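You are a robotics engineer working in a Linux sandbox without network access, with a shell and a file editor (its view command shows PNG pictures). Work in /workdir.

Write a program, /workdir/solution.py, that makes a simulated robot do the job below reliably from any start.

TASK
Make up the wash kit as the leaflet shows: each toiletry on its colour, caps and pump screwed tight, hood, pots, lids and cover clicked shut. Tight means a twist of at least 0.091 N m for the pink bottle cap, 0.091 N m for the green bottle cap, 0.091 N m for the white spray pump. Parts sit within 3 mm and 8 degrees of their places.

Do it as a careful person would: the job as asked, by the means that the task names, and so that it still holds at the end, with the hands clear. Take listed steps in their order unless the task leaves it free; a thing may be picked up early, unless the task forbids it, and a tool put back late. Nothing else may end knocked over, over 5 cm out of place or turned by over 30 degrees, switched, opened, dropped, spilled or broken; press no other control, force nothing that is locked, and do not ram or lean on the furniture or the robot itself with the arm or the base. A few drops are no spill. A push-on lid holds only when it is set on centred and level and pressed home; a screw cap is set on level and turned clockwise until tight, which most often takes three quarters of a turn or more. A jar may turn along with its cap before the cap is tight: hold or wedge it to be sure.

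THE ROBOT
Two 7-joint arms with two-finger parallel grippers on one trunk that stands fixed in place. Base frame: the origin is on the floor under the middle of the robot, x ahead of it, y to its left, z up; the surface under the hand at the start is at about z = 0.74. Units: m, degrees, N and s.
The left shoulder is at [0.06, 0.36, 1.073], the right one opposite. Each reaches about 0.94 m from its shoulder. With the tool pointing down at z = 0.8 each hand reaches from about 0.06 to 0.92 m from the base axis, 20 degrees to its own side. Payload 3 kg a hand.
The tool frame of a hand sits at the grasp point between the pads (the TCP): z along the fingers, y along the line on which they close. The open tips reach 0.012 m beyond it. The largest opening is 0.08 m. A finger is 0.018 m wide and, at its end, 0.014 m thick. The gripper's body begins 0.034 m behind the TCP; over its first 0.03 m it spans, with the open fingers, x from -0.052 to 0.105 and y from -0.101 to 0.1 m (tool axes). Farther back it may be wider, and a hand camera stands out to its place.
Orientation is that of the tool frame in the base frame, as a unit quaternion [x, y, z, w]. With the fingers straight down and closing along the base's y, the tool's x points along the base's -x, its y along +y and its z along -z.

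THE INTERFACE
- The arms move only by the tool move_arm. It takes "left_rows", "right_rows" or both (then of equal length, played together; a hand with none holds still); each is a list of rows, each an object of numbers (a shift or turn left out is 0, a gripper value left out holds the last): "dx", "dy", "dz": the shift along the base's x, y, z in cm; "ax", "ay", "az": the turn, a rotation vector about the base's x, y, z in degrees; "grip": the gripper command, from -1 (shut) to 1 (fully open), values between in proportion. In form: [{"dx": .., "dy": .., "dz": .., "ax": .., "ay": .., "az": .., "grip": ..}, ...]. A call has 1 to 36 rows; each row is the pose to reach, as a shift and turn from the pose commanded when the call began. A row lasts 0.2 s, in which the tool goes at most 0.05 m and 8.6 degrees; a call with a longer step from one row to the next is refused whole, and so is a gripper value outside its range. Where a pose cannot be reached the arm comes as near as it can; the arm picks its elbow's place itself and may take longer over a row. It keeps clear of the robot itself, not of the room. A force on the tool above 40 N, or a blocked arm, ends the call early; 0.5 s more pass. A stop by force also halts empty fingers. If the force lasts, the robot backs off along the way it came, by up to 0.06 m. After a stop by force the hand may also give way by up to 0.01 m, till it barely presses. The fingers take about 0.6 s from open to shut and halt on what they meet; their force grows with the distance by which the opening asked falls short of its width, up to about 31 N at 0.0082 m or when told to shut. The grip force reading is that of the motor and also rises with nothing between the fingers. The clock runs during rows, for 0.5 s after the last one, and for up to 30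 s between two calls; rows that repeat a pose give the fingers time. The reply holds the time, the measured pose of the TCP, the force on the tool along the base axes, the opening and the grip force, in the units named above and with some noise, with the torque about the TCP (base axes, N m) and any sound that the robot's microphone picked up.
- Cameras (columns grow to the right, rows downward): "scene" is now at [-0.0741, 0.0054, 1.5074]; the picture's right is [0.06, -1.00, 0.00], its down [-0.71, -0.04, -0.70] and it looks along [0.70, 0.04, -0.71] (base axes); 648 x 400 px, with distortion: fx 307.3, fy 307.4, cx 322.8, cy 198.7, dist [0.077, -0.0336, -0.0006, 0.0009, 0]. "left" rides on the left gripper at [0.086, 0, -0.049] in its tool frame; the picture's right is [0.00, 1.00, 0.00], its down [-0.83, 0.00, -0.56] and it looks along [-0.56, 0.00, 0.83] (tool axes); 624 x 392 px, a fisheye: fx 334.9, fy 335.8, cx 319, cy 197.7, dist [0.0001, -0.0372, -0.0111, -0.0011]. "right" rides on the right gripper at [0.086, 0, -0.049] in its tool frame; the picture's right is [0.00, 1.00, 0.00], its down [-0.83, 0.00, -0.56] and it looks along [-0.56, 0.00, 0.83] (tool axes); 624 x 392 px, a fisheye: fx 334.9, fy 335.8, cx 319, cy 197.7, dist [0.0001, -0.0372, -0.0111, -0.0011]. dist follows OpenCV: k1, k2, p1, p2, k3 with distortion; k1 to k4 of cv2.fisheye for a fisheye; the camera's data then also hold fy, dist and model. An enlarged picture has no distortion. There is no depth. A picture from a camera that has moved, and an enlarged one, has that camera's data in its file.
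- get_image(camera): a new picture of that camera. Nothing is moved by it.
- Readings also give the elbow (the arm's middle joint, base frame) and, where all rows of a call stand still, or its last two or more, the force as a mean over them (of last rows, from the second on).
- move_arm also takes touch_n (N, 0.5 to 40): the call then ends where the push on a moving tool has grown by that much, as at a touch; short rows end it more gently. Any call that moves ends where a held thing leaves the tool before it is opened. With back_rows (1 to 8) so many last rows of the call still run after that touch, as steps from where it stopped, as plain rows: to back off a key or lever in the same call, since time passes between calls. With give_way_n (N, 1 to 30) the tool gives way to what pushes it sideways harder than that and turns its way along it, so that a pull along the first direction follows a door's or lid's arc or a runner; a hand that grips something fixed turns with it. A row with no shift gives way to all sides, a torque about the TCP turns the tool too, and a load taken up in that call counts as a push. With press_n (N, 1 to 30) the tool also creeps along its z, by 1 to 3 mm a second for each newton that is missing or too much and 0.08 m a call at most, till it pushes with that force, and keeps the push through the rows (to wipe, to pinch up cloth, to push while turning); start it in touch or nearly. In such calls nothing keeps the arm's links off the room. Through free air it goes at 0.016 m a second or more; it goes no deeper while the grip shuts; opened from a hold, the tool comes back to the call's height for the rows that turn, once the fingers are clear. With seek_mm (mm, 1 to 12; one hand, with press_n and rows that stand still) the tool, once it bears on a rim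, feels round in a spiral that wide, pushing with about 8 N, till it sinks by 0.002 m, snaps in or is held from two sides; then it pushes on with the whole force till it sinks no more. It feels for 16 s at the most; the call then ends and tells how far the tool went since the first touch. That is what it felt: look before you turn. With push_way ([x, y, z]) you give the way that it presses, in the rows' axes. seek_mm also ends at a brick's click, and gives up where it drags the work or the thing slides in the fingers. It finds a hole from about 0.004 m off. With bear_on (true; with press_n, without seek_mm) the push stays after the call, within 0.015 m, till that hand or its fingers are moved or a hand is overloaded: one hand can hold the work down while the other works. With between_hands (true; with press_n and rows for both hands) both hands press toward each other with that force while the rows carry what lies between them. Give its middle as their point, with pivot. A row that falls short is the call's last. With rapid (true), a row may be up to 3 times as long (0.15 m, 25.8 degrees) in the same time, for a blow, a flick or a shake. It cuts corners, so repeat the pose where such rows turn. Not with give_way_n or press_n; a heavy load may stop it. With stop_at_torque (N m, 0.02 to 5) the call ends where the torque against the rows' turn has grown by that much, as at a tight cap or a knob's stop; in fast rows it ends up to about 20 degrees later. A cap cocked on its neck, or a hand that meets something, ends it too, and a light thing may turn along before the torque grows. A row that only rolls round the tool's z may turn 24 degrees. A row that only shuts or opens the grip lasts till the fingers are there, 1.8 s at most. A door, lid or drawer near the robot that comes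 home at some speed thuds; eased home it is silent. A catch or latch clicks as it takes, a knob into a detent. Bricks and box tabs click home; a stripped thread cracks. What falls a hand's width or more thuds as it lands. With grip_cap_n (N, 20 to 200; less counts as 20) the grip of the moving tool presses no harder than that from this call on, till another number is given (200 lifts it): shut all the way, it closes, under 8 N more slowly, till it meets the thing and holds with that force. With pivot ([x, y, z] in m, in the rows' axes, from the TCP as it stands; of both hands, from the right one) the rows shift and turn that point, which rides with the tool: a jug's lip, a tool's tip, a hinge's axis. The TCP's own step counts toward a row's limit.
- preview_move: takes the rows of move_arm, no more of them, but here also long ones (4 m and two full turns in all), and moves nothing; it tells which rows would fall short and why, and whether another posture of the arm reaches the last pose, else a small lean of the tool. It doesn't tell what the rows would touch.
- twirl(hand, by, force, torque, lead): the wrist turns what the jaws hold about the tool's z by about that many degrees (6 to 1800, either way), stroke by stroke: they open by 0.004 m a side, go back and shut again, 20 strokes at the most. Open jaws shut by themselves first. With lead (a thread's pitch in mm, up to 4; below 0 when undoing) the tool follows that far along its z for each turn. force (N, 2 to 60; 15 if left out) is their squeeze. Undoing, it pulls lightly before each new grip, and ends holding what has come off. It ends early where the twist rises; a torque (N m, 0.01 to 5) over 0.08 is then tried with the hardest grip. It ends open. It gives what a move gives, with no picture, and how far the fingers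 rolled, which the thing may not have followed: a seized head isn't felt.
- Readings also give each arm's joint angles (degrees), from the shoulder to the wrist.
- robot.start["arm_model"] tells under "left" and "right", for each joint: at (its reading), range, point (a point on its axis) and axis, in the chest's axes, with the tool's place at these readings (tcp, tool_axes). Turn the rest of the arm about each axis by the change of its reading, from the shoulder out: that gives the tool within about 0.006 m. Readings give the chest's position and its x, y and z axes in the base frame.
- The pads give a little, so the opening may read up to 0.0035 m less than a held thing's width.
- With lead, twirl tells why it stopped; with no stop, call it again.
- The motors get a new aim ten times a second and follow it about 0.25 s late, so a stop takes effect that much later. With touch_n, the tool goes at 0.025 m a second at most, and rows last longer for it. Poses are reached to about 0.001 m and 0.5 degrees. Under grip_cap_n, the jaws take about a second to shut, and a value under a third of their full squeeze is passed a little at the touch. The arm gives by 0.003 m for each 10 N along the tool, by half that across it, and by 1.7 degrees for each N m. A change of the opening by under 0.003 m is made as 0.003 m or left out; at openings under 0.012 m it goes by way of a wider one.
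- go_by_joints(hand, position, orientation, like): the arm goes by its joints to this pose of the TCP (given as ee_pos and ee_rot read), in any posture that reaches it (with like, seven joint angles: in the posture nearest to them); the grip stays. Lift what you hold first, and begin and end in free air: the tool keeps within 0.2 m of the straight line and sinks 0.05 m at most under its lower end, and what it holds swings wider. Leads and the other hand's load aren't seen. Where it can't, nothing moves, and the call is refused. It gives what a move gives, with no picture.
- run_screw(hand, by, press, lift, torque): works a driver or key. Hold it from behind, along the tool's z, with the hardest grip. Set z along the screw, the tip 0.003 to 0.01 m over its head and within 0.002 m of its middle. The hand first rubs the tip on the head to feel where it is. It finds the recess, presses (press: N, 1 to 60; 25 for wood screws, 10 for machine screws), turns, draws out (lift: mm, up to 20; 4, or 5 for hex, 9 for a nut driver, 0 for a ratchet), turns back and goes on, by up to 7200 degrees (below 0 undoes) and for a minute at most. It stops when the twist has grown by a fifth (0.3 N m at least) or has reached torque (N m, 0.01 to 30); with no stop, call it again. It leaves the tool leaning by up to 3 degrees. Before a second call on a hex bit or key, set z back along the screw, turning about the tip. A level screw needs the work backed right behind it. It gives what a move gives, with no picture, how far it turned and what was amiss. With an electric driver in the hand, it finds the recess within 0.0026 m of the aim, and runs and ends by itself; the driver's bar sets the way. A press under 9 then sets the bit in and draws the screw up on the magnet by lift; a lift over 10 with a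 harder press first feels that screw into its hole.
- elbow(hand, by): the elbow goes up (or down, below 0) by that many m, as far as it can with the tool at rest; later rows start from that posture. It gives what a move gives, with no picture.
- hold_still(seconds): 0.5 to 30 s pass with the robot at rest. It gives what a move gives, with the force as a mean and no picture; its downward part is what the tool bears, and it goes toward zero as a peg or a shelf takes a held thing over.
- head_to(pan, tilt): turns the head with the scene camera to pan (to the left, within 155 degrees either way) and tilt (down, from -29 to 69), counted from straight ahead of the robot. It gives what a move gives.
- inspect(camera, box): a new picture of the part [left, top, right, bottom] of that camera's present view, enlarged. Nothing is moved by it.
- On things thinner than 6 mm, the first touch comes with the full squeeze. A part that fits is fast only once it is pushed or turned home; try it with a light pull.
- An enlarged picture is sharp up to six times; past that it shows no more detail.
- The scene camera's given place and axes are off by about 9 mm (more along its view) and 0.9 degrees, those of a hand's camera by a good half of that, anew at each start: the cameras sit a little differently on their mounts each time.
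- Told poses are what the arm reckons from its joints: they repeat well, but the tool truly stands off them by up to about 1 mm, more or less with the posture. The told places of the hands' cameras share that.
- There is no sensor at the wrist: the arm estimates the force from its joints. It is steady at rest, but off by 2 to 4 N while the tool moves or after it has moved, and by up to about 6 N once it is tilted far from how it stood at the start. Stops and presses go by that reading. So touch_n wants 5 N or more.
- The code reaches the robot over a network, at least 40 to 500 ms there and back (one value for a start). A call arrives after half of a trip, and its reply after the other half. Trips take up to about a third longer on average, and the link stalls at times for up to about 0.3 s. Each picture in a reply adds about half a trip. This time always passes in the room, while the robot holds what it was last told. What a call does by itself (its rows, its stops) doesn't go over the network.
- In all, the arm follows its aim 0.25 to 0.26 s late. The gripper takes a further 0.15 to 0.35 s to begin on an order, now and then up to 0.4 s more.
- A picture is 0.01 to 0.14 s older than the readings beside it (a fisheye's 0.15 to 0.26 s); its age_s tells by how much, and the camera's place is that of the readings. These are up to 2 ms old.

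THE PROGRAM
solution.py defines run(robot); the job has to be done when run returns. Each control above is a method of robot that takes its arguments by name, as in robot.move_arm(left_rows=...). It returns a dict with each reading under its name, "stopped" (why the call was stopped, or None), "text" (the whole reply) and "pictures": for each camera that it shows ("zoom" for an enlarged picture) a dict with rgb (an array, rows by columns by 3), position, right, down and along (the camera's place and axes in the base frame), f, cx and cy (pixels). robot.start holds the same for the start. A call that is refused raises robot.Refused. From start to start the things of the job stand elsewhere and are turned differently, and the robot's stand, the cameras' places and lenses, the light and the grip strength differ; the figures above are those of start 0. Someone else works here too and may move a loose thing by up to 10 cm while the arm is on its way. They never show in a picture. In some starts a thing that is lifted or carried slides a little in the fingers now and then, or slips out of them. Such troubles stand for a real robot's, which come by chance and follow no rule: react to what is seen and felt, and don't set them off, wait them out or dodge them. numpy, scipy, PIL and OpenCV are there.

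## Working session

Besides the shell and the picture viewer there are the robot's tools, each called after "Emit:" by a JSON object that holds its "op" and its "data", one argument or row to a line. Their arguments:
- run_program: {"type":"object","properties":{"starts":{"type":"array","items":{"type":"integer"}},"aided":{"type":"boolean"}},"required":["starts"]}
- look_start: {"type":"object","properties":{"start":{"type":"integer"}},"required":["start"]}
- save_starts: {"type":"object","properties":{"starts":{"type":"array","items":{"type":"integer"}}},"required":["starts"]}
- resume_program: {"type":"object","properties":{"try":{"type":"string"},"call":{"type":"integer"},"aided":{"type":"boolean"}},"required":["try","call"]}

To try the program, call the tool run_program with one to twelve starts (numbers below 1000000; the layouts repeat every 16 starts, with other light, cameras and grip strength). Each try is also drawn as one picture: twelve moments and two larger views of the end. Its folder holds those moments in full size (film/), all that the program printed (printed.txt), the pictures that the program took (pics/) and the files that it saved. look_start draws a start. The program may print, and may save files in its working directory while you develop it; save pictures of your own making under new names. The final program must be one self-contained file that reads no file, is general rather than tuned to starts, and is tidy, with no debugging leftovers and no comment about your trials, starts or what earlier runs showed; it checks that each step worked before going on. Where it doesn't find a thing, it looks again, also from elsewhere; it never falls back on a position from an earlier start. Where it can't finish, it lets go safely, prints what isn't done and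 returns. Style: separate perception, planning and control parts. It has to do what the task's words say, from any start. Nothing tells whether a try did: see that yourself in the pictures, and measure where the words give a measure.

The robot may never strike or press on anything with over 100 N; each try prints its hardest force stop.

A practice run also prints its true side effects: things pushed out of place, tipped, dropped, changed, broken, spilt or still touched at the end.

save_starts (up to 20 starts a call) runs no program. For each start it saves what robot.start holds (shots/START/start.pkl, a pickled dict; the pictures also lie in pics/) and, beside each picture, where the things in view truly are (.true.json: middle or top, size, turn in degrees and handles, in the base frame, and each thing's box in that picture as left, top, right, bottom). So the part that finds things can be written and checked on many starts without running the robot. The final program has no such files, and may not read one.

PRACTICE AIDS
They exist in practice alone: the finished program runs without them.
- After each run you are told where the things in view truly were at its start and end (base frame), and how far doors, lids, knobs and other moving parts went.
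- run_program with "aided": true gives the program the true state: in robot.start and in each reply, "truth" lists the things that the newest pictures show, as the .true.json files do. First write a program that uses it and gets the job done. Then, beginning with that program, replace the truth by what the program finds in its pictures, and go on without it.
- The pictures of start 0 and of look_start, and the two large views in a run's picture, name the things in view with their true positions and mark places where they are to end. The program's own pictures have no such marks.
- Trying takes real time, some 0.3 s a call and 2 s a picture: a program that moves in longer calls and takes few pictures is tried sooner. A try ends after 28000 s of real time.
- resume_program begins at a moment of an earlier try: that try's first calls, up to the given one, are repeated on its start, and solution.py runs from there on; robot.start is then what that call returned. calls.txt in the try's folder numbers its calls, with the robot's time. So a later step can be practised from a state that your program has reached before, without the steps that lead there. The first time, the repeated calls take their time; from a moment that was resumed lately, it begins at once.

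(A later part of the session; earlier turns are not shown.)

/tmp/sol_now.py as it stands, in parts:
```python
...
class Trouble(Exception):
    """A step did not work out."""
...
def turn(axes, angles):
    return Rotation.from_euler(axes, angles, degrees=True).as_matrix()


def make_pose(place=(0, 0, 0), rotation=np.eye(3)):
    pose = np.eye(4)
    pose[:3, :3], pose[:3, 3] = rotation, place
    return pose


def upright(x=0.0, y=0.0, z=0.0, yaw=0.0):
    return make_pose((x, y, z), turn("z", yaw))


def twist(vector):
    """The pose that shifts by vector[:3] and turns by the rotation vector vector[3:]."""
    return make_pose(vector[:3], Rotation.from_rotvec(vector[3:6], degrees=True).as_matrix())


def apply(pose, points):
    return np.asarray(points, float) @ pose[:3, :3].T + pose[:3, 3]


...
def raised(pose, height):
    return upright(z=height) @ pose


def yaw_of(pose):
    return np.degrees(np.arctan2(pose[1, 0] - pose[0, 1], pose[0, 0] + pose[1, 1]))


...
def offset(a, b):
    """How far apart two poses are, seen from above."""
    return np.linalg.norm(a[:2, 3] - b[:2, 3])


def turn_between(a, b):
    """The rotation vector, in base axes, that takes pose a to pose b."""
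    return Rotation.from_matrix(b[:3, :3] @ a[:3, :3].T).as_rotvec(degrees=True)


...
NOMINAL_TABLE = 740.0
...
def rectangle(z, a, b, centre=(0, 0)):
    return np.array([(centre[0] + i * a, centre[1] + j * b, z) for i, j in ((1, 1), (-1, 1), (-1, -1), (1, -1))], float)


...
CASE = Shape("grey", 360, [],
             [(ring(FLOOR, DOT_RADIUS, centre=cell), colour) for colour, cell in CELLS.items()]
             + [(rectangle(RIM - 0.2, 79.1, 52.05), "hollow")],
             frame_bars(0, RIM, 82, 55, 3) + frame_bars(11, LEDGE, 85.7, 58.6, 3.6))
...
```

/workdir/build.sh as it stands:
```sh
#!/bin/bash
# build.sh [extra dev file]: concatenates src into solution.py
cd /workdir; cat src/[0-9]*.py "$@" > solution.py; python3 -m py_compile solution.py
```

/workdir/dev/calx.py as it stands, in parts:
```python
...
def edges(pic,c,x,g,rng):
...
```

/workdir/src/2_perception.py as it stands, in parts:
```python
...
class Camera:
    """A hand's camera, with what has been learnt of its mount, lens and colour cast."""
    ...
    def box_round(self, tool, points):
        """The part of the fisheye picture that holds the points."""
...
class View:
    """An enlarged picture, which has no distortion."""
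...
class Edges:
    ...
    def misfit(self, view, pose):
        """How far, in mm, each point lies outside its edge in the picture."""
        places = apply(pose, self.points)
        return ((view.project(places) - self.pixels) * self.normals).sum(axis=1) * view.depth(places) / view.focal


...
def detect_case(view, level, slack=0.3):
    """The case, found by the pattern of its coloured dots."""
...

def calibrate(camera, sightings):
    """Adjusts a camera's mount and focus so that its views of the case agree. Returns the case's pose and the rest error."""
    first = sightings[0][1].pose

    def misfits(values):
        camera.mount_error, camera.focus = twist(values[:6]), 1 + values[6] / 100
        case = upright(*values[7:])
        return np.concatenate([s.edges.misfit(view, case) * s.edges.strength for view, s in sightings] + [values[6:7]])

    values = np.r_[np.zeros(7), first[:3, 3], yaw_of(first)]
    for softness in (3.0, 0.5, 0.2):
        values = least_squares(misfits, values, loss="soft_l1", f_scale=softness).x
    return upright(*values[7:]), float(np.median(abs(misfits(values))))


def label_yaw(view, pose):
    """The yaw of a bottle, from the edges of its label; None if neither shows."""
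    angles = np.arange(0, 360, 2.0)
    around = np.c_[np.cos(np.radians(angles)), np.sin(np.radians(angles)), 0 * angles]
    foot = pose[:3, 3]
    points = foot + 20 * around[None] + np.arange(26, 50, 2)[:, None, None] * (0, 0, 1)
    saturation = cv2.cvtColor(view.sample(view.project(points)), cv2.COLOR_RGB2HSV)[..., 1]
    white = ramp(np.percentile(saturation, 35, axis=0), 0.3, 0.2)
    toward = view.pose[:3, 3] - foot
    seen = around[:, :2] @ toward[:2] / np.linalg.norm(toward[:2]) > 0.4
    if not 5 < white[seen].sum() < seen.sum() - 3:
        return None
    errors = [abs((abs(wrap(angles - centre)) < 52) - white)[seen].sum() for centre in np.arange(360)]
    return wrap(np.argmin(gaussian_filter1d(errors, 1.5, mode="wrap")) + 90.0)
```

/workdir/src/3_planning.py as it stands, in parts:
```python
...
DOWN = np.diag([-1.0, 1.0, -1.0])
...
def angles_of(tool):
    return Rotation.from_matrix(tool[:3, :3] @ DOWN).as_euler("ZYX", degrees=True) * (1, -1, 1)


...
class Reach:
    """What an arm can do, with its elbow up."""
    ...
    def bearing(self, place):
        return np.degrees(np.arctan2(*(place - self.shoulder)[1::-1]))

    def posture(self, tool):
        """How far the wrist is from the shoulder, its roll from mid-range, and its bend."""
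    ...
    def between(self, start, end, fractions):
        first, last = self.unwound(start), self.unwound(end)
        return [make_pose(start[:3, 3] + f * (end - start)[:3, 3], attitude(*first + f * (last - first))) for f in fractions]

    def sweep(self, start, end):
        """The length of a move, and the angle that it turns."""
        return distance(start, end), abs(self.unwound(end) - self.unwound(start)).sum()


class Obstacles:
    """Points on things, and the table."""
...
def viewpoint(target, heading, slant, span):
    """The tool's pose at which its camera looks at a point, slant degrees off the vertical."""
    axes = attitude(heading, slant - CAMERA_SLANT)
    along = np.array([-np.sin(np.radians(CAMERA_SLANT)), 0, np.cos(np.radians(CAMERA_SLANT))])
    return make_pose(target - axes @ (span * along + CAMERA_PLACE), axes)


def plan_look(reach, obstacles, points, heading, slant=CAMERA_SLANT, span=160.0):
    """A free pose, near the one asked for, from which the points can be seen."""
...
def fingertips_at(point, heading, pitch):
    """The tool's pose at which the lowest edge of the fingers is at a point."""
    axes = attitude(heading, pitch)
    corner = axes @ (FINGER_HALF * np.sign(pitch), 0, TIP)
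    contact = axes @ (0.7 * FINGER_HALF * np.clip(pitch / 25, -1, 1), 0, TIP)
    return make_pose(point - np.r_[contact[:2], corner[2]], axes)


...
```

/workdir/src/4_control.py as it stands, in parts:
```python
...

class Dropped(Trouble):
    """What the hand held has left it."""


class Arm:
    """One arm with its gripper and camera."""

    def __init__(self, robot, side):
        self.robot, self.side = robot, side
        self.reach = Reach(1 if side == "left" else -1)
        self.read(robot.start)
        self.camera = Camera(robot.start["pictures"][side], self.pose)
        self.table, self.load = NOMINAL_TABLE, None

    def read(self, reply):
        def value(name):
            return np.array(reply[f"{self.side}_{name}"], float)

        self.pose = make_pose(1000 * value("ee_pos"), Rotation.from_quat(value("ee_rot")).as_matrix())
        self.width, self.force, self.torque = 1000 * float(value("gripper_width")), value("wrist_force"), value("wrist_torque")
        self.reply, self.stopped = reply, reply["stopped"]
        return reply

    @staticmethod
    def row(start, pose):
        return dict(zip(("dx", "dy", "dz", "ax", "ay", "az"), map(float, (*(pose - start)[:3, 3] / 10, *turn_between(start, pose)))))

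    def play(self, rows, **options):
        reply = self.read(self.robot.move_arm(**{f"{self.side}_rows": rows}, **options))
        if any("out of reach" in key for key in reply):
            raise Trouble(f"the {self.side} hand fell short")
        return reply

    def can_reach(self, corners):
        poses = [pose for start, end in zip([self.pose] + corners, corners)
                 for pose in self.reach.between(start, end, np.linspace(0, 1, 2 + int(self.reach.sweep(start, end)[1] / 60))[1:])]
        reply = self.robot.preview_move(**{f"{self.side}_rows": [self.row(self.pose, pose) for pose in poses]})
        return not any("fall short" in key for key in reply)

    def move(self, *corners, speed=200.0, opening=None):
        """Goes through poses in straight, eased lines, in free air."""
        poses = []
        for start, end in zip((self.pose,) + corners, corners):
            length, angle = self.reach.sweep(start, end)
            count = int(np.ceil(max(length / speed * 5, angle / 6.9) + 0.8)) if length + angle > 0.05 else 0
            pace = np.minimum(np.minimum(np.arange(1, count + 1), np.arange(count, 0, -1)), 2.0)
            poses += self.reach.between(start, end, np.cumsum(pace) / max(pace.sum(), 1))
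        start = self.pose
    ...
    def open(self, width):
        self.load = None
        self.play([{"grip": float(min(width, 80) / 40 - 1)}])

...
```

Emit:
{"op": "run_program", "data": {
  "starts": [9]
}}

```text
start 9: the program ran to its end; ended at 77 s after 43 calls; force stops 0; side effects: none; picture: runs/013_start9/film.png
truly, at the start (base frame, m): grey wash case middle [0.775, -0.003, 0.752], turned -63.0 degrees; long divider middle [0.838, 0.251, 0.757], turned -85.0 degrees; short divider middle [0.798, 0.248, 0.757], turned -85.0 degrees; short divider middle [0.758, 0.245, 0.757], turned -85.0 degrees; pink travel bottle middle [0.584, 0.042, 0.777], turned -77.0 degrees; white bottle nozzle middle [0.731, -0.268, 0.756], turned -92.0 degrees; green travel bottle middle [0.671, 0.179, 0.777], turned -94.0 degrees; white bottle nozzle middle [0.729, -0.326, 0.756], turned -92.0 degrees; blue spray bottle middle [0.683, 0.268, 0.777], turned -72.0 degrees; orange cream pot middle [0.586, 0.127, 0.753], turned -118.0 degrees; yellow soap holder middle [0.592, 0.217, 0.748], turned -93.0 degrees; small soap cake middle [0.581, 0.309, 0.75], turned -71.0 degrees; small black tube middle [0.611, 0.451, 0.784], turned -84.0 degrees; pink bottle cap middle [0.671, -0.153, 0.752], turned -119.0 degrees; green bottle cap middle [0.573, -0.15, 0.752], turned -69.0 degrees; white spray pump middle [0.726, -0.404, 0.795], turned -92.0 degrees
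truly, at the end (base frame, m): grey wash case middle [0.775, -0.003, 0.752], turned -63.0 degrees; long divider middle [0.838, 0.251, 0.757], turned -85.0 degrees; short divider middle [0.798, 0.248, 0.757], turned -85.0 degrees; short divider middle [0.758, 0.245, 0.757], turned -85.0 degrees; pink travel bottle middle [0.584, 0.042, 0.777], turned -77.0 degrees; white bottle nozzle middle [0.731, -0.268, 0.756], turned -92.0 degrees; green travel bottle middle [0.671, 0.179, 0.777], turned -94.0 degrees; white bottle nozzle middle [0.729, -0.326, 0.756], turned -92.0 degrees; blue spray bottle middle [0.683, 0.268, 0.777], turned -72.0 degrees; orange cream pot middle [0.586, 0.127, 0.753], turned -118.0 degrees; yellow soap holder middle [0.592, 0.217, 0.748], turned -93.0 degrees; small soap cake middle [0.581, 0.309, 0.75], turned -71.0 degrees; small black tube middle [0.611, 0.451, 0.784], turned -84.0 degrees; pink bottle cap middle [0.671, -0.153, 0.752], turned -119.0 degrees; green bottle cap middle [0.573, -0.15, 0.752], turned -69.0 degrees; white spray pump middle [0.726, -0.404, 0.795], turned -92.0 degrees
arrive [-0.5   0.7  -0.4  -0.08  0.14 -0.13]
  still [-0.4   0.9  -0.1   0.03  0.11 -0.13]
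  still [-0.4   0.9  -0.1   0.03  0.11 -0.13]
  still [-0.4   0.9  -0.1   0.03  0.11 -0.13]
  hold [-0.4   0.9  -0.1   0.03  0.11 -0.13]
  x [-0.6   0.9  -0.1   0.03  0.11 -0.13]
  x [ 0.6   0.7   0.1   0.    0.   -0.13]
  x [ 0.2   0.7  -0.1   0.03  0.11 -0.13]
  x [-0.    0.7  -0.1   0.03  0.11 -0.13]
  x [-0.2   0.7  -0.1   0.03  0.11 -0.13]
  x [-0.4   0.7  -0.1   0.03  0.11 -0.13]
  x [ 0.5   0.9   0.2   0.    0.   -0.13]
  x [ 0.2   0.9   0.    0.    0.   -0.13]
  x [-0.    0.9   0.    0.    0.   -0.13]
  x [-0.2   0.9   0.    0.    0.   -0.13]
  x [-0.4   0.9   0.    0.    0.   -0.13]
  x [ 0.6   0.8   0.    0.    0.   -0.13]
  y [ 0.5   1.   -0.1   0.    0.   -0.13]
  y [ 0.4  -0.   -0.1   0.    0.   -0.13]
  y [ 0.4   0.2  -0.1   0.    0.   -0.13]
  y [ 0.4   0.4  -0.1   0.    0.   -0.13]
  y [ 0.4   0.6  -0.1   0.    0.   -0.13]
  y [ 0.4   0.8  -0.1   0.    0.   -0.13]
  y [ 0.4   1.   -0.1   0.    0.   -0.13]
  y [ 0.4   0.1   0.    0.03  0.11 -0.13]
  z [ 0.5   0.3   0.    0.03  0.11 -0.13]
  z [ 0.5  -0.    0.    0.03  0.11 -0.13]
  z [ 0.3   0.3   0.    0.03  0.11 -0.13]
  z [ 0.3   0.2  -0.5   0.    0.   -0.13]
  z [ 0.5   0.1   0.    0.    0.   -0.13]
  z [ 0.5   0.3   0.1   0.03  0.11 -0.13]
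  z [ 0.4   0.2  -0.5   0.03  0.11 -0.13]
  z [ 0.5   0.2   0.    0.03  0.11 -0.13]
  slow up [ 0.3   0.4   0.1   0.    0.   -0.13]
  slow up [ 0.1   0.3   0.1   0.03  0.11 -0.13]
  slow up [ 0.4   0.3  -0.2   0.    0.   -0.13]
  slow down [-0.1   0.2  -0.8   0.03  0.11 -0.13]
  still [-0.1   0.2  -0.6   0.03  0.11 -0.13]
  slow down [-0.2   0.4  -0.3   0.03  0.11 -0.13]
  still [-0.1   0.4  -0.2   0.    0.   -0.13]
  slow down [-0.4   0.5  -0.1   0.03  0.11 -0.13]
  still [-0.4   0.5   0.    0.03  0.11 -0.13]
```

```bash
cd /workdir; cat > dev/x1.py <<'E'

def err(a,T): return np.r_[(a.pose-T)[:3,3],turn_between(T,a.pose)].round(2)
def run(robot):
    np.set_printoptions(suppress=True,linewidth=200)
    a=Arm(robot,'left')
    T=fingertips_at(np.array([680,20,900.]),-30,0)
    a.move(raised(T,60)); a.move(T); print('arrive',err(a,T))
    for k in range(7):
        T=upright(x=.2,y=.15,z=-.1)@T; r={'dx':.02,'dy':.015,'dz':-.01}
        a.play([{'dx':.5,'dy':.5,'dz':.5,'ax':1.5,'ay':1.5,'az':1.5},r,r]); print('  kick all',err(a,T))
    for k in range(7):
        T=upright(x=.2,y=.15,z=-.1)@T; r={'dx':.02,'dy':.015,'dz':-.01}
        a.play([{'dz':.6},r,r]); print('  kick z',err(a,T))
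    for k in range(12):
        T=upright(z=-.2)@T; a.play([{'dz':-.02}]); print('  z',err(a,T),a.reply['left_elbow'])
    for k in range(8):
        T=T@upright(yaw=-.15); a.play([{'az':.15}]); print('  az',err(a,T))
    for k in range(8):
        T=make_pose(T[:3,3],turn('y',.15)@T[:3,:3]); a.play([{'ay':.15}]); print('  ay',err(a,T))
E
./build.sh dev/x1.py
```

```text
(no output)
```

Emit:
{"op": "run_program", "data": {
  "starts": [9]
}}

```text
start 9: the program ran to its end; ended at 49 s after 44 calls; force stops 0; side effects: none; picture: runs/014_start9/film.png
truly, at the start (base frame, m): grey wash case middle [0.775, -0.003, 0.752], turned -63.0 degrees; long divider middle [0.838, 0.251, 0.757], turned -85.0 degrees; short divider middle [0.798, 0.248, 0.757], turned -85.0 degrees; short divider middle [0.758, 0.245, 0.757], turned -85.0 degrees; pink travel bottle middle [0.584, 0.042, 0.777], turned -77.0 degrees; white bottle nozzle middle [0.731, -0.268, 0.756], turned -92.0 degrees; green travel bottle middle [0.671, 0.179, 0.777], turned -94.0 degrees; white bottle nozzle middle [0.729, -0.326, 0.756], turned -92.0 degrees; blue spray bottle middle [0.683, 0.268, 0.777], turned -72.0 degrees; orange cream pot middle [0.586, 0.127, 0.753], turned -118.0 degrees; yellow soap holder middle [0.592, 0.217, 0.748], turned -93.0 degrees; small soap cake middle [0.581, 0.309, 0.75], turned -71.0 degrees; small black tube middle [0.611, 0.451, 0.784], turned -84.0 degrees; pink bottle cap middle [0.671, -0.153, 0.752], turned -119.0 degrees; green bottle cap middle [0.573, -0.15, 0.752], turned -69.0 degrees; white spray pump middle [0.726, -0.404, 0.795], turned -92.0 degrees
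truly, at the end (base frame, m): grey wash case middle [0.775, -0.003, 0.752], turned -63.0 degrees; long divider middle [0.838, 0.251, 0.757], turned -85.0 degrees; short divider middle [0.798, 0.248, 0.757], turned -85.0 degrees; short divider middle [0.758, 0.245, 0.757], turned -85.0 degrees; pink travel bottle middle [0.584, 0.042, 0.777], turned -77.0 degrees; white bottle nozzle middle [0.731, -0.268, 0.756], turned -92.0 degrees; green travel bottle middle [0.671, 0.179, 0.777], turned -94.0 degrees; white bottle nozzle middle [0.729, -0.326, 0.756], turned -92.0 degrees; blue spray bottle middle [0.683, 0.268, 0.777], turned -72.0 degrees; orange cream pot middle [0.586, 0.127, 0.753], turned -118.0 degrees; yellow soap holder middle [0.592, 0.217, 0.748], turned -93.0 degrees; small soap cake middle [0.581, 0.309, 0.75], turned -71.0 degrees; small black tube middle [0.611, 0.451, 0.784], turned -84.0 degrees; pink bottle cap middle [0.671, -0.153, 0.752], turned -119.0 degrees; green bottle cap middle [0.573, -0.15, 0.752], turned -69.0 degrees; white spray pump middle [0.726, -0.404, 0.795], turned -92.0 degrees
arrive [-0.6   0.3  -0.7   0.    0.   -0.13]
  kick all [-0.2   0.55  0.5   0.    0.    0.09]
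  kick all [ 0.2   0.5  -0.1  -0.11  0.03  0.09]
  kick all [-0.3   0.05 -0.1  -0.03 -0.11  0.09]
  kick all [-0.5   0.3  -0.4   0.06  0.22 -0.02]
  kick all [0.5  0.25 0.   0.   0.   0.09]
  kick all [ 0.3   0.   -0.1   0.08 -0.14  0.09]
  kick all [-0.3   0.05  0.   -0.06 -0.22  0.09]
  kick z [ 0.5  -0.4   0.3  -0.06 -0.22  0.09]
  kick z [ 0.4  -0.75 -0.3  -0.06 -0.22  0.09]
  kick z [-0.   -0.4  -0.2  -0.06 -0.22  0.09]
  kick z [-0.    0.25  0.1  -0.06 -0.22  0.09]
  kick z [ 0.3  -0.1   0.   -0.06 -0.22  0.09]
  kick z [-0.   -0.45  0.1  -0.06 -0.22  0.09]
  kick z [-0.2  -0.7  -0.3  -0.06 -0.22  0.09]
  z [-0.2  -0.7  -0.1  -0.06 -0.22  0.09] [0.3011, 0.2602, 1.27]
  z [-0.1  -0.8   0.   -0.06 -0.22  0.09] [0.3011, 0.2602, 1.27]
  z [-0.1  -0.8   0.2  -0.06 -0.22  0.09] [0.3011, 0.2602, 1.27]
  z [-0.1  -0.8   0.4  -0.06 -0.22  0.09] [0.3011, 0.2602, 1.27]
  z [-0.2  -0.9  -0.3  -0.06 -0.22  0.09] [0.3011, 0.26, 1.2688]
  z [-0.2  -0.9   0.   -0.06 -0.22  0.09] [0.3011, 0.26, 1.2688]
  z [-0.2  -0.9   0.1  -0.06 -0.22  0.09] [0.3011, 0.26, 1.2688]
  z [-0.2  -0.9   0.3  -0.06 -0.22  0.09] [0.3011, 0.26, 1.2688]
  z [-0.2  -0.9   0.5  -0.06 -0.22  0.09] [0.3011, 0.26, 1.2688]
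  z [-0.2  -0.7  -0.2  -0.06 -0.22  0.09] [0.3011, 0.26, 1.2688]
  z [-0.2  -0.8   0.1  -0.06 -0.22  0.09] [0.3011, 0.26, 1.2688]
  z [-0.2  -0.7   0.3  -0.06 -0.22  0.09] [0.3011, 0.26, 1.2688]
  az [-0.2  -0.7   0.3  -0.06 -0.22 -0.06]
  az [-0.2  -0.7   0.2  -0.06 -0.22 -0.21]
  az [-0.2  -0.8   0.2  -0.06 -0.22  0.12]
  az [-0.2  -0.8   0.3  -0.06 -0.22 -0.03]
  az [-0.2  -0.8   0.3  -0.06 -0.22 -0.18]
  az [-0.2  -0.7   0.2  -0.06 -0.22  0.14]
  az [-0.2  -0.8   0.3  -0.06 -0.22 -0.01]
  az [-0.2  -0.7   0.3  -0.06 -0.22 -0.16]
  ay [-0.2  -0.8   0.3  -0.06 -0.37 -0.16]
  ay [-0.   -0.8   0.3  -0.03  0.06 -0.05]
  ay [-0.1  -0.8   0.3  -0.03 -0.09 -0.05]
  ay [-0.1  -0.8   0.3  -0.03 -0.24 -0.05]
  ay [-0.2  -0.7   0.   -0.13  0.11 -0.16]
  ay [-0.   -0.8   0.3  -0.13 -0.04 -0.16]
  ay [-0.1  -0.8   0.3  -0.13 -0.19 -0.16]
  ay [-0.1  -0.7   0.1   0.01  0.22 -0.16]
```

```bash
cd /workdir
python3 - <<'E'
import re
s=open('/workdir/src/4_control.py').read()
a=s.index('    def __init__'); 
s=s[:a]+'''    def __init__(self, robot, side):
        self.robot, self.side = robot, side
        self.reach = Reach(1 if side == "left" else -1)
        self.read(robot.start)
        self.camera = Camera(robot.start["pictures"][side], self.pose)
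        self.aim, self.table = self.pose, NOMINAL_TABLE

    def read(self, reply):
        def value(name):
            return np.array(reply[f"{self.side}_{name}"], float)

        self.pose = make_pose(1000 * value("ee_pos"), Rotation.from_quat(value("ee_rot")).as_matrix())
        self.width, self.force, self.torque = 1000 * float(value("gripper_width")), value("wrist_force"), value("wrist_torque")
        self.reply, self.stopped = reply, reply["stopped"]

    def reckon(self, aim):
        """Keeps track of the commanded pose, which the arm follows within a dead band."""
        gap = 0.9 * np.clip(np.r_[(aim - self.pose)[:3, 3], turn_between(self.pose, aim)], -DEAD_BAND, DEAD_BAND)
        self.aim = make_pose(self.pose[:3, 3] + gap[:3], twist(gap)[:3, :3] @ self.pose[:3, :3])

    def row(self, pose):
        steps = (*(pose - self.aim)[:3, 3] / 10, *turn_between(self.aim, pose))
        return dict(zip(("dx", "dy", "dz", "ax", "ay", "az"), map(float, steps)))

    def play(self, poses, opening=None, **options):
        rows = [self.row(pose) for pose in poses]
        if opening is not None:
            rows[0]["grip"] = float(np.clip(opening / 40 - 1, -1, 1))
        self.read(self.robot.move_arm(**{f"{self.side}_rows": rows}, **options))
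        self.reckon(poses[-1])
        if any("out of reach" in key for key in self.reply):
            raise Trouble(f"the {self.side} hand fell short")

    def can_reach(self, corners):
        poses = [pose for start, end in zip([self.aim] + corners, corners)
                 for pose in self.reach.between(start, end, np.linspace(0, 1, 2 + int(self.reach.sweep(start, end)[1] / 60))[1:])]
        reply = self.robot.preview_move(**{f"{self.side}_rows": [self.row(pose) for pose in poses]})
        return not any("fall short" in key for key in reply)

    def move(self, *corners, speed=200.0, opening=None):
        """Goes through poses in straight, eased lines, in free air."""
        poses = []
        for start, end in zip((self.aim,) + corners, corners):
            length, angle = self.reach.sweep(start, end)
            if length + angle > 0.05:
                count = int(np.ceil(max(length / speed * 5, angle / 7.5) + 1.05))
                pace = np.minimum(np.minimum(np.arange(1, count + 1), np.arange(count, 0, -1)), 2.0)
                poses += self.reach.between(start, end, np.cumsum(pace) / pace.sum())
        poses.append(corners[-1])
        for first in range(0, len(poses), 36):
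            self.play(poses[first:first + 36], opening)
            if self.stopped:
                raise Trouble(f"the {self.side} hand was stopped: {self.stopped}")

    def settle(self, pose, within=0.35):
        """Comes up to a pose afresh until the dead band leaves the tool close to it."""
        for attempt in range(6):
            if offset(self.pose, pose) < within:
                break
            self.play([upright(*3 * turn("z", 45 + 90 * attempt)[:2, 0], 3) @ pose, pose, pose])

    def feel(self, level, speed=12.0, force=6.0):
        """Goes straight down to a level, or until it touches. Tells whether it touched."""
        depth = self.aim[2, 3] - level
        count = int(np.clip(np.ceil(depth / speed * 5), 1, 36))
        self.play([raised(self.aim, -depth * (k + 1) / count) for k in range(count)], touch_n=force)
        return bool(self.stopped)

    def grip(self, opening):
        self.play([self.aim], opening)

    def press(self, force, seconds=1.6):
        """Pushes straight down. Tells whether something clicked."""
        self.play([self.aim] * int(5 * seconds), press_n=force, push_way=[0, 0, -1])
        return "click" in self.reply["text"]

    def look(self, points):
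        """An enlarged picture that holds the points."""
        reply = self.robot.inspect(camera=self.side, box=self.camera.box_round(self.pose, points))
        return View(reply["pictures"]["zoom"], self.camera)
'''
s=s.replace('class Dropped','DEAD_BAND = np.array([0.65, 0.65, 0.65, 0.3, 0.3, 0.3])\n\n\nclass Dropped')
open('/workdir/src/4_control.py','w').write(s)

s=open('/workdir/src/2_perception.py').read()
a=s.index('def calibrate'); b=s.index('def label_yaw')
s=s[:a]+'''def calibrate(camera, sightings, level, slack):
    """Adjusts a camera's mount and focus so that its views of the case agree. Returns the case's pose and the rest error."""
    first = sightings[0][1].pose

    def misfits(values):
        camera.mount_error, camera.focus = twist(values[:6]), 1 + values[6] / 100
        case = upright(values[7], values[8], level + slack * values[9], values[10])
        return np.concatenate([s.edges.misfit(view, case) * s.edges.strength for view, s in sightings] + [values[[6, 9]]])

    values = np.r_[np.zeros(7), first[:2, 3], 0, yaw_of(first)]
    for softness in (3.0, 0.5, 0.2):
        values = least_squares(misfits, values, loss="soft_l1", f_scale=softness).x
    error = float(np.median(abs(misfits(values))))
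    return upright(values[7], values[8], level + slack * values[9], values[10]), error


'''+s[b:]
open('/workdir/src/2_perception.py','w').write(s)
E
cat > dev/x1.py <<'E'

import pickle
def patch(x,y,z,half): return np.vstack([rectangle(z,half,half,(x,y))])
def run(robot):
    np.set_printoptions(suppress=True,linewidth=200)
    out=[]
    for side in ('left','right'):
        a=Arm(robot,side); s=a.reach.sign
        def go(T): a.move(raised(a.aim,max(0,T[2,3]-a.aim[2,3])),raised(T,max(0,a.aim[2,3]-T[2,3])),T)
        for (x,y,h,sl) in [(640,370,0,25),(810,260,0,34),(620,130,0,25),(730,0,-20,34)]:
            go(viewpoint(np.array([x,y*s,740.]),h*s,sl,400)); v=a.look(patch(x,y*s,760,150)); out.append((side,'survey',v.picture))
        c=detect_case(v,740,15); print(side,c.pose[:3,3],yaw_of(c.pose),c.support); C=c.pose
        b=a.reach.bearing(C[:3,3])
        for (h,sl) in [(70,40),(30,50),(-20,25),(-70,45),(-120,25),(-175,8)]:
            pts=apply(C,CASE.corners)
            T=plan_look(a.reach,Obstacles(np.zeros((0,3)),740+120),pts,b+h*s,sl,260); print('  ',angles_of(T).round(),T[:3,3].round(),np.round(a.reach.posture(T)),a.can_reach([T]))
            go(T); print('      ',a.reply[side+'_joint angles']); out.append((side,'case',a.look(pts).picture))
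        go(make_pose((480,400*s,1020),DOWN))
    pickle.dump((out,robot.start),open('survey.pkl','wb'))
E
./build.sh dev/x1.py
```

```text
(no output)
```

Emit:
{"op": "run_program", "data": {
  "starts": [0,2,5,9]
}}

```text
start 0: the program ran to its end; ended at 92 s after 54 calls; force stops 0; side effects: none; picture: runs/015_start0/film.png
truly, at the start (base frame, m): grey wash case middle [0.72, -0.003, 0.752], turned -55.0 degrees; long divider middle [0.888, 0.297, 0.757], turned -117.0 degrees; short divider middle [0.853, 0.316, 0.757], turned -117.0 degrees; short divider middle [0.817, 0.334, 0.757], turned -117.0 degrees; pink travel bottle middle [0.567, 0.065, 0.777], turned -73.0 degrees; white bottle nozzle middle [0.681, -0.214, 0.756], turned -85.0 degrees; green travel bottle middle [0.789, 0.15, 0.777], turned -55.0 degrees; white bottle nozzle middle [0.686, -0.272, 0.756], turned -85.0 degrees; blue spray bottle middle [0.665, 0.259, 0.777], turned -74.0 degrees; orange cream pot middle [0.679, 0.166, 0.753], turned -98.0 degrees; yellow soap holder middle [0.592, 0.154, 0.748], turned -71.0 degrees; small soap cake middle [0.564, 0.346, 0.75], turned -91.0 degrees; small black tube middle [0.552, 0.409, 0.784], turned -63.0 degrees; pink bottle cap middle [0.62, -0.215, 0.752], turned -86.0 degrees; green bottle cap middle [0.627, -0.144, 0.752], turned -59.0 degrees; white spray pump middle [0.693, -0.35, 0.795], turned -85.0 degrees
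truly, at the end (base frame, m): grey wash case middle [0.72, -0.003, 0.752], turned -55.0 degrees; long divider middle [0.888, 0.297, 0.757], turned -117.0 degrees; short divider middle [0.853, 0.316, 0.757], turned -117.0 degrees; short divider middle [0.817, 0.334, 0.757], turned -117.0 degrees; pink travel bottle middle [0.567, 0.065, 0.777], turned -73.0 degrees; white bottle nozzle middle [0.681, -0.214, 0.756], turned -85.0 degrees; green travel bottle middle [0.789, 0.15, 0.777], turned -55.0 degrees; white bottle nozzle middle [0.686, -0.272, 0.756], turned -85.0 degrees; blue spray bottle middle [0.665, 0.259, 0.777], turned -74.0 degrees; orange cream pot middle [0.679, 0.166, 0.753], turned -98.0 degrees; yellow soap holder middle [0.592, 0.154, 0.748], turned -71.0 degrees; small soap cake middle [0.564, 0.346, 0.75], turned -91.0 degrees; small black tube middle [0.552, 0.409, 0.784], turned -63.0 degrees; pink bottle cap middle [0.62, -0.215, 0.752], turned -86.0 degrees; green bottle cap middle [0.627, -0.144, 0.752], turned -59.0 degrees; white spray pump middle [0.693, -0.35, 0.795], turned -85.0 degrees
left [713.81486457  -5.40082591 738.28072355] -54.73943272275796 1.0
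   [21.  6.  0.] [642. -33. 902.] [ 603. -105.   48.] True
       [29.2, 36.1, 6.7, 93.0, -12.0, 48.2, 62.9]
   [ 1. 16.  0.] [611.  -7. 886.] [532. -96.  28.] True
       [29.2, 28.6, 5.2, 111.4, -23.4, 28.9, 54.0]
   [-49.  -9.   0.] [693.  19. 916.] [665. -26.  71.] True
       [16.8, 46.9, 18.1, 71.4, -16.5, 72.8, -12.3]
   [-99.  11.   0.] [728.  84. 895.] [628.  42.  53.] True
       [-4.4, 45.9, 31.9, 85.3, -14.6, 52.5, -71.8]
   [-149.   -9.    0.] [742.  11. 916.] [663.  71.  57.] True
       [8.7, 50.9, 30.1, 71.4, -35.7, 61.7, -104.1]
   [176. -26.   0.] [694.  -4. 918.] [574.  86.  24.] True
       [2.7, 38.8, 31.8, 98.3, -56.5, 34.0, -115.1]
right [721.86976207  -3.26851383 748.36166347] -53.9518128576452 1.0
   [-22.   6.  -0.] [651.  25. 912.] [607. 105.  49.] True
       [28.6, 35.7, 6.5, 92.1, -11.5, 49.5, 62.6]
   [-2. 16. -0.] [619.  -0. 896.] [535.  96.  30.] True
       [28.4, 27.8, 5.2, 110.8, -22.8, 30.1, 53.1]
   [48. -9.  0.] [700. -28. 926.] [669.  26.  73.] True
       [16.5, 46.7, 17.6, 70.2, -16.1, 73.9, -13.0]
   [98. 11. -0.] [735. -92. 905.] [632. -42.  54.] True
       [-4.4, 45.3, 31.2, 84.3, -13.5, 53.5, -72.0]
   [148.  -9.   0.] [750. -20. 926.] [666. -71.  58.] True
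       [8.4, 50.7, 29.7, 69.9, -34.5, 62.8, -105.1]
   [-177.  -26.    0.] [702.  -4. 928.] [576. -87.  25.] True
       [2.3, 37.9, 31.6, 97.9, -54.7, 34.6, -116.6]

start 2: the program ran to its end; ended at 90 s after 54 calls; force stops 0; side effects: none; picture: runs/015_start2/film.png
truly, at the start (base frame, m): grey wash case middle [0.689, 0.006, 0.752], turned -99.0 degrees; long divider middle [0.852, 0.287, 0.757], turned -94.0 degrees; short divider middle [0.812, 0.29, 0.757], turned -94.0 degrees; short divider middle [0.772, 0.293, 0.757], turned -94.0 degrees; pink travel bottle middle [0.728, 0.141, 0.777], turned -83.0 degrees; white bottle nozzle middle [0.722, -0.203, 0.756], turned -105.0 degrees; green travel bottle middle [0.676, 0.212, 0.777], turned -51.0 degrees; white bottle nozzle middle [0.707, -0.259, 0.756], turned -105.0 degrees; blue spray bottle middle [0.679, 0.327, 0.777], turned -93.0 degrees; orange cream pot middle [0.573, 0.167, 0.753], turned -96.0 degrees; yellow soap holder middle [0.573, 0.247, 0.748], turned -81.0 degrees; small soap cake middle [0.601, 0.347, 0.75], turned -92.0 degrees; small black tube middle [0.603, 0.417, 0.784], turned -91.0 degrees; pink bottle cap middle [0.553, -0.208, 0.752], turned -61.0 degrees; green bottle cap middle [0.611, -0.168, 0.752], turned -57.0 degrees; white spray pump middle [0.686, -0.335, 0.795], turned -105.0 degrees
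truly, at the end (base frame, m): grey wash case middle [0.689, 0.006, 0.752], turned -99.0 degrees; long divider middle [0.852, 0.287, 0.757], turned -94.0 degrees; short divider middle [0.812, 0.29, 0.757], turned -94.0 degrees; short divider middle [0.772, 0.293, 0.757], turned -94.0 degrees; pink travel bottle middle [0.728, 0.141, 0.777], turned -83.0 degrees; white bottle nozzle middle [0.722, -0.203, 0.756], turned -105.0 degrees; green travel bottle middle [0.676, 0.212, 0.777], turned -51.0 degrees; white bottle nozzle middle [0.707, -0.259, 0.756], turned -105.0 degrees; blue spray bottle middle [0.679, 0.327, 0.777], turned -93.0 degrees; orange cream pot middle [0.573, 0.167, 0.753], turned -96.0 degrees; yellow soap holder middle [0.573, 0.247, 0.748], turned -81.0 degrees; small soap cake middle [0.601, 0.347, 0.75], turned -92.0 degrees; small black tube middle [0.603, 0.417, 0.784], turned -91.0 degrees; pink bottle cap middle [0.553, -0.208, 0.752], turned -61.0 degrees; green bottle cap middle [0.611, -0.168, 0.752], turned -57.0 degrees; white spray pump middle [0.686, -0.335, 0.795], turned -105.0 degrees
left [685.43674279   7.01469264 736.4575621 ] -99.14987024751849 1.0
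   [21.  6.  0.] [614. -20. 900.] [ 573. -106.   44.] True
       [13.2, 33.9, 25.0, 100.7, -25.4, 47.2, 71.8]
   [ 1. 16.  0.] [556.   6. 907.] [ 482. -100.   27.] True
       [11.5, 21.0, 24.7, 122.1, -36.8, 30.2, 65.1]
   [-49.  -9.  -0.] [664.  32. 914.] [634. -26.  66.] True
       [3.0, 44.9, 35.5, 82.1, -28.6, 71.1, -5.5]
   [-99.  11.   0.] [700.  96. 893.] [598.  43.  49.] True
       [-19.7, 48.7, 49.1, 93.8, -30.6, 51.9, -62.4]
   [-149.   -9.    0.] [714.  24. 914.] [632.  70.  52.] True
       [-5.2, 52.2, 48.1, 80.9, -50.3, 63.8, -96.2]
   [176. -26.   0.] [666.   9. 916.] [545.  82.  21.] True
       [-11.7, 41.2, 48.4, 104.4, -70.4, 39.5, -107.6]
right [692.64873038   1.30353619 737.43726893] -99.0509916910044 1.0
   [-20.   6.   0.] [621.  28. 901.] [583. 105.  46.] True
       [29.4, 32.8, 7.0, 98.8, -12.2, 45.8, 64.0]
   [-0. 16.  0.] [590.   2. 885.] [513.  98.  26.] True
       [29.9, 25.9, 5.0, 116.0, -24.9, 27.2, 55.6]
   [50. -9.  0.] [672. -24. 915.] [644.  26.  68.] True
       [16.0, 42.4, 18.4, 79.5, -16.3, 69.2, -12.0]
   [100.  11.   0.] [708. -88. 894.] [608. -43.  50.] True
       [-5.7, 42.4, 32.2, 91.7, -13.4, 49.6, -72.2]
   [150.  -9.   0.] [721. -15. 915.] [642. -70.  53.] True
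       [6.8, 47.0, 30.8, 78.8, -35.4, 58.9, -102.6]
   [-175.  -26.    0.] [673.  -0. 917.] [555. -84.  22.] True
       [2.2, 35.5, 31.8, 103.5, -57.4, 32.1, -113.3]

start 5: the program ran to its end; ended at 73 s after 54 calls; force stops 0; side effects: none; picture: runs/015_start5/film.png
truly, at the start (base frame, m): grey wash case middle [0.754, 0.005, 0.752], turned -94.0 degrees; long divider middle [0.854, 0.261, 0.757], turned -94.0 degrees; short divider middle [0.814, 0.264, 0.757], turned -94.0 degrees; short divider middle [0.774, 0.266, 0.757], turned -94.0 degrees; pink travel bottle middle [0.638, 0.065, 0.777], turned -109.0 degrees; white bottle nozzle middle [0.684, -0.207, 0.756], turned -85.0 degrees; green travel bottle middle [0.706, 0.239, 0.777], turned -96.0 degrees; white bottle nozzle middle [0.689, -0.265, 0.756], turned -85.0 degrees; blue spray bottle middle [0.691, 0.332, 0.777], turned -96.0 degrees; orange cream pot middle [0.669, 0.157, 0.753], turned -104.0 degrees; yellow soap holder middle [0.591, 0.235, 0.748], turned -97.0 degrees; small soap cake middle [0.579, 0.325, 0.75], turned -73.0 degrees; small black tube middle [0.657, 0.463, 0.784], turned -43.0 degrees; pink bottle cap middle [0.553, -0.251, 0.752], turned -105.0 degrees; green bottle cap middle [0.638, -0.038, 0.752], turned -87.0 degrees; white spray pump middle [0.696, -0.343, 0.795], turned -85.0 degrees
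truly, at the end (base frame, m): grey wash case middle [0.754, 0.005, 0.752], turned -94.0 degrees; long divider middle [0.854, 0.261, 0.757], turned -94.0 degrees; short divider middle [0.814, 0.264, 0.757], turned -94.0 degrees; short divider middle [0.774, 0.266, 0.757], turned -94.0 degrees; pink travel bottle middle [0.638, 0.065, 0.777], turned -109.0 degrees; white bottle nozzle middle [0.684, -0.207, 0.756], turned -85.0 degrees; green travel bottle middle [0.706, 0.239, 0.777], turned -96.0 degrees; white bottle nozzle middle [0.689, -0.265, 0.756], turned -85.0 degrees; blue spray bottle middle [0.691, 0.332, 0.777], turned -96.0 degrees; orange cream pot middle [0.669, 0.157, 0.753], turned -104.0 degrees; yellow soap holder middle [0.591, 0.235, 0.748], turned -97.0 degrees; small soap cake middle [0.579, 0.325, 0.75], turned -73.0 degrees; small black tube middle [0.657, 0.463, 0.784], turned -43.0 degrees; pink bottle cap middle [0.553, -0.251, 0.752], turned -105.0 degrees; green bottle cap middle [0.638, -0.038, 0.752], turned -87.0 degrees; white spray pump middle [0.696, -0.343, 0.795], turned -85.0 degrees
left [759.37187293  -2.08062389 733.99750532] -94.08885689174929 1.0
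   [23.  6. -0.] [689. -32. 898.] [ 641. -104.   53.] True
       [13.4, 46.9, 26.4, 79.7, -28.7, 56.4, 70.2]
   [ 3. 16.  0.] [630.  -8. 904.] [549. -96.  32.] True
       [9.2, 32.2, 26.9, 105.9, -39.1, 37.4, 63.5]
   [-47.   1.   0.] [717.  44. 904.] [639. -23.  56.] True
       [-2.8, 49.7, 39.4, 80.2, -33.0, 61.0, -5.1]
   [-97.  11.  -0.] [771.  87. 890.] [666.  40.  58.] True
       [-12.2, 61.6, 49.8, 70.1, -36.1, 62.8, -63.1]
   [-147.  -21.    0.] [756.  -4. 915.] [667.  58.  53.] True
       [5.8, 56.7, 41.2, 68.5, -59.5, 65.2, -90.9]
   [178. -26.   0.] [740.  -1. 914.] [611.  89.  28.] True
       [-6.2, 52.0, 46.7, 86.5, -68.9, 45.6, -114.5]
right [746.00918195   4.57287985 735.03762624] -94.56851389424351 1.0
   [-22.   6.   0.] [675.  33. 899.] [631. 104.  51.] True
       [31.8, 41.2, 2.1, 84.3, -8.0, 51.5, 60.2]
   [-2. 16. -0.] [616.   9. 905.] [539.  96.  31.] True
       [33.1, 27.2, 1.3, 110.2, -19.2, 31.0, 51.6]
   [48. -9.  0.] [724. -20. 913.] [692.  26.  77.] True
       [20.4, 54.1, 13.4, 58.2, -14.4, 77.7, -14.6]
   [98. 11.  0.] [759. -85. 891.] [656. -41.  56.] True
       [-0.1, 50.5, 27.7, 75.5, -12.3, 56.2, -73.2]
   [148.  -9.   0.] [774. -13. 913.] [690. -72.  62.] True
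       [13.2, 57.1, 25.5, 58.5, -32.0, 65.7, -107.9]
   [-177.  -26.    0.] [726.   4. 915.] [601. -88.  27.] True
       [8.2, 41.7, 25.4, 91.4, -50.4, 34.3, -119.9]

start 9: the program ran to its end; ended at 83 s after 54 calls; force stops 0; side effects: none; picture: runs/015_start9/film.png
truly, at the start (base frame, m): grey wash case middle [0.775, -0.003, 0.752], turned -63.0 degrees; long divider middle [0.838, 0.251, 0.757], turned -85.0 degrees; short divider middle [0.798, 0.248, 0.757], turned -85.0 degrees; short divider middle [0.758, 0.245, 0.757], turned -85.0 degrees; pink travel bottle middle [0.584, 0.042, 0.777], turned -77.0 degrees; white bottle nozzle middle [0.731, -0.268, 0.756], turned -92.0 degrees; green travel bottle middle [0.671, 0.179, 0.777], turned -94.0 degrees; white bottle nozzle middle [0.729, -0.326, 0.756], turned -92.0 degrees; blue spray bottle middle [0.683, 0.268, 0.777], turned -72.0 degrees; orange cream pot middle [0.586, 0.127, 0.753], turned -118.0 degrees; yellow soap holder middle [0.592, 0.217, 0.748], turned -93.0 degrees; small soap cake middle [0.581, 0.309, 0.75], turned -71.0 degrees; small black tube middle [0.611, 0.451, 0.784], turned -84.0 degrees; pink bottle cap middle [0.671, -0.153, 0.752], turned -119.0 degrees; green bottle cap middle [0.573, -0.15, 0.752], turned -69.0 degrees; white spray pump middle [0.726, -0.404, 0.795], turned -92.0 degrees
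truly, at the end (base frame, m): grey wash case middle [0.775, -0.003, 0.752], turned -63.0 degrees; long divider middle [0.838, 0.251, 0.757], turned -85.0 degrees; short divider middle [0.798, 0.248, 0.757], turned -85.0 degrees; short divider middle [0.758, 0.245, 0.757], turned -85.0 degrees; pink travel bottle middle [0.584, 0.042, 0.777], turned -77.0 degrees; white bottle nozzle middle [0.731, -0.268, 0.756], turned -92.0 degrees; green travel bottle middle [0.671, 0.179, 0.777], turned -94.0 degrees; white bottle nozzle middle [0.729, -0.326, 0.756], turned -92.0 degrees; blue spray bottle middle [0.683, 0.268, 0.777], turned -72.0 degrees; orange cream pot middle [0.586, 0.127, 0.753], turned -118.0 degrees; yellow soap holder middle [0.592, 0.217, 0.748], turned -93.0 degrees; small soap cake middle [0.581, 0.309, 0.75], turned -71.0 degrees; small black tube middle [0.611, 0.451, 0.784], turned -84.0 degrees; pink bottle cap middle [0.671, -0.153, 0.752], turned -119.0 degrees; green bottle cap middle [0.573, -0.15, 0.752], turned -69.0 degrees; white spray pump middle [0.726, -0.404, 0.795], turned -92.0 degrees
left [785.49258662  -9.03221966 739.86196506] -62.89068844153693 1.0
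   [23.  6.  0.] [715. -39. 903.] [ 668. -103.   58.] True
       [29.6, 48.8, 3.9, 70.4, -9.1, 57.9, 59.9]
   [ 3. 16.  0.] [683. -14. 888.] [596. -92.  35.] True
       [29.1, 37.9, 3.3, 94.9, -18.8, 35.5, 48.7]
   [-47.   1.   0.] [743.  37. 910.] [666. -23.  61.] True
       [13.2, 48.7, 17.8, 71.1, -15.0, 61.5, -14.6]
   [-97.  11.  -0.] [796.  80. 896.] [692.  38.  64.] True
       [2.4, 59.6, 29.0, 58.2, -15.8, 64.4, -72.6]
   [-147.  -21.    0.] [782. -11. 921.] [692.  61.  59.] True
       [19.3, 57.4, 20.8, 57.1, -41.0, 63.1, -99.7]
   [178. -26.   0.] [766.  -8. 920.] [636.  92.  32.] True
       [8.1, 48.4, 27.6, 80.2, -50.6, 39.5, -123.2]
right [771.38629064  -2.31886496 735.86258848] -63.11477450663813 1.0
   [-23.   6.   0.] [701.  28. 899.] [650. 104.  54.] True
       [28.5, 45.0, 5.0, 77.7, -10.3, 54.3, 61.0]
   [-3. 16.  0.] [642.   5. 906.] [558.  95.  33.] True
       [28.9, 30.1, 4.5, 105.2, -20.8, 33.5, 51.9]
   [47.  1.  0.] [729. -48. 906.] [648.  23.  57.] True
       [11.1, 45.4, 19.0, 78.0, -15.4, 58.3, -14.0]
   [97. 11.  0.] [782. -92. 892.] [675. -40.  60.] True
       [-1.1, 55.7, 30.6, 67.2, -16.4, 60.2, -71.8]
   [147. -21.   0.] [768.  -0. 917.] [675. -59.  55.] True
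       [16.0, 53.3, 23.2, 65.9, -43.7, 60.2, -96.4]
   [-178.  -26.    0.] [752.  -3. 916.] [619. -90.  29.] True
       [5.0, 46.3, 30.0, 85.3, -53.5, 38.5, -120.4]
```

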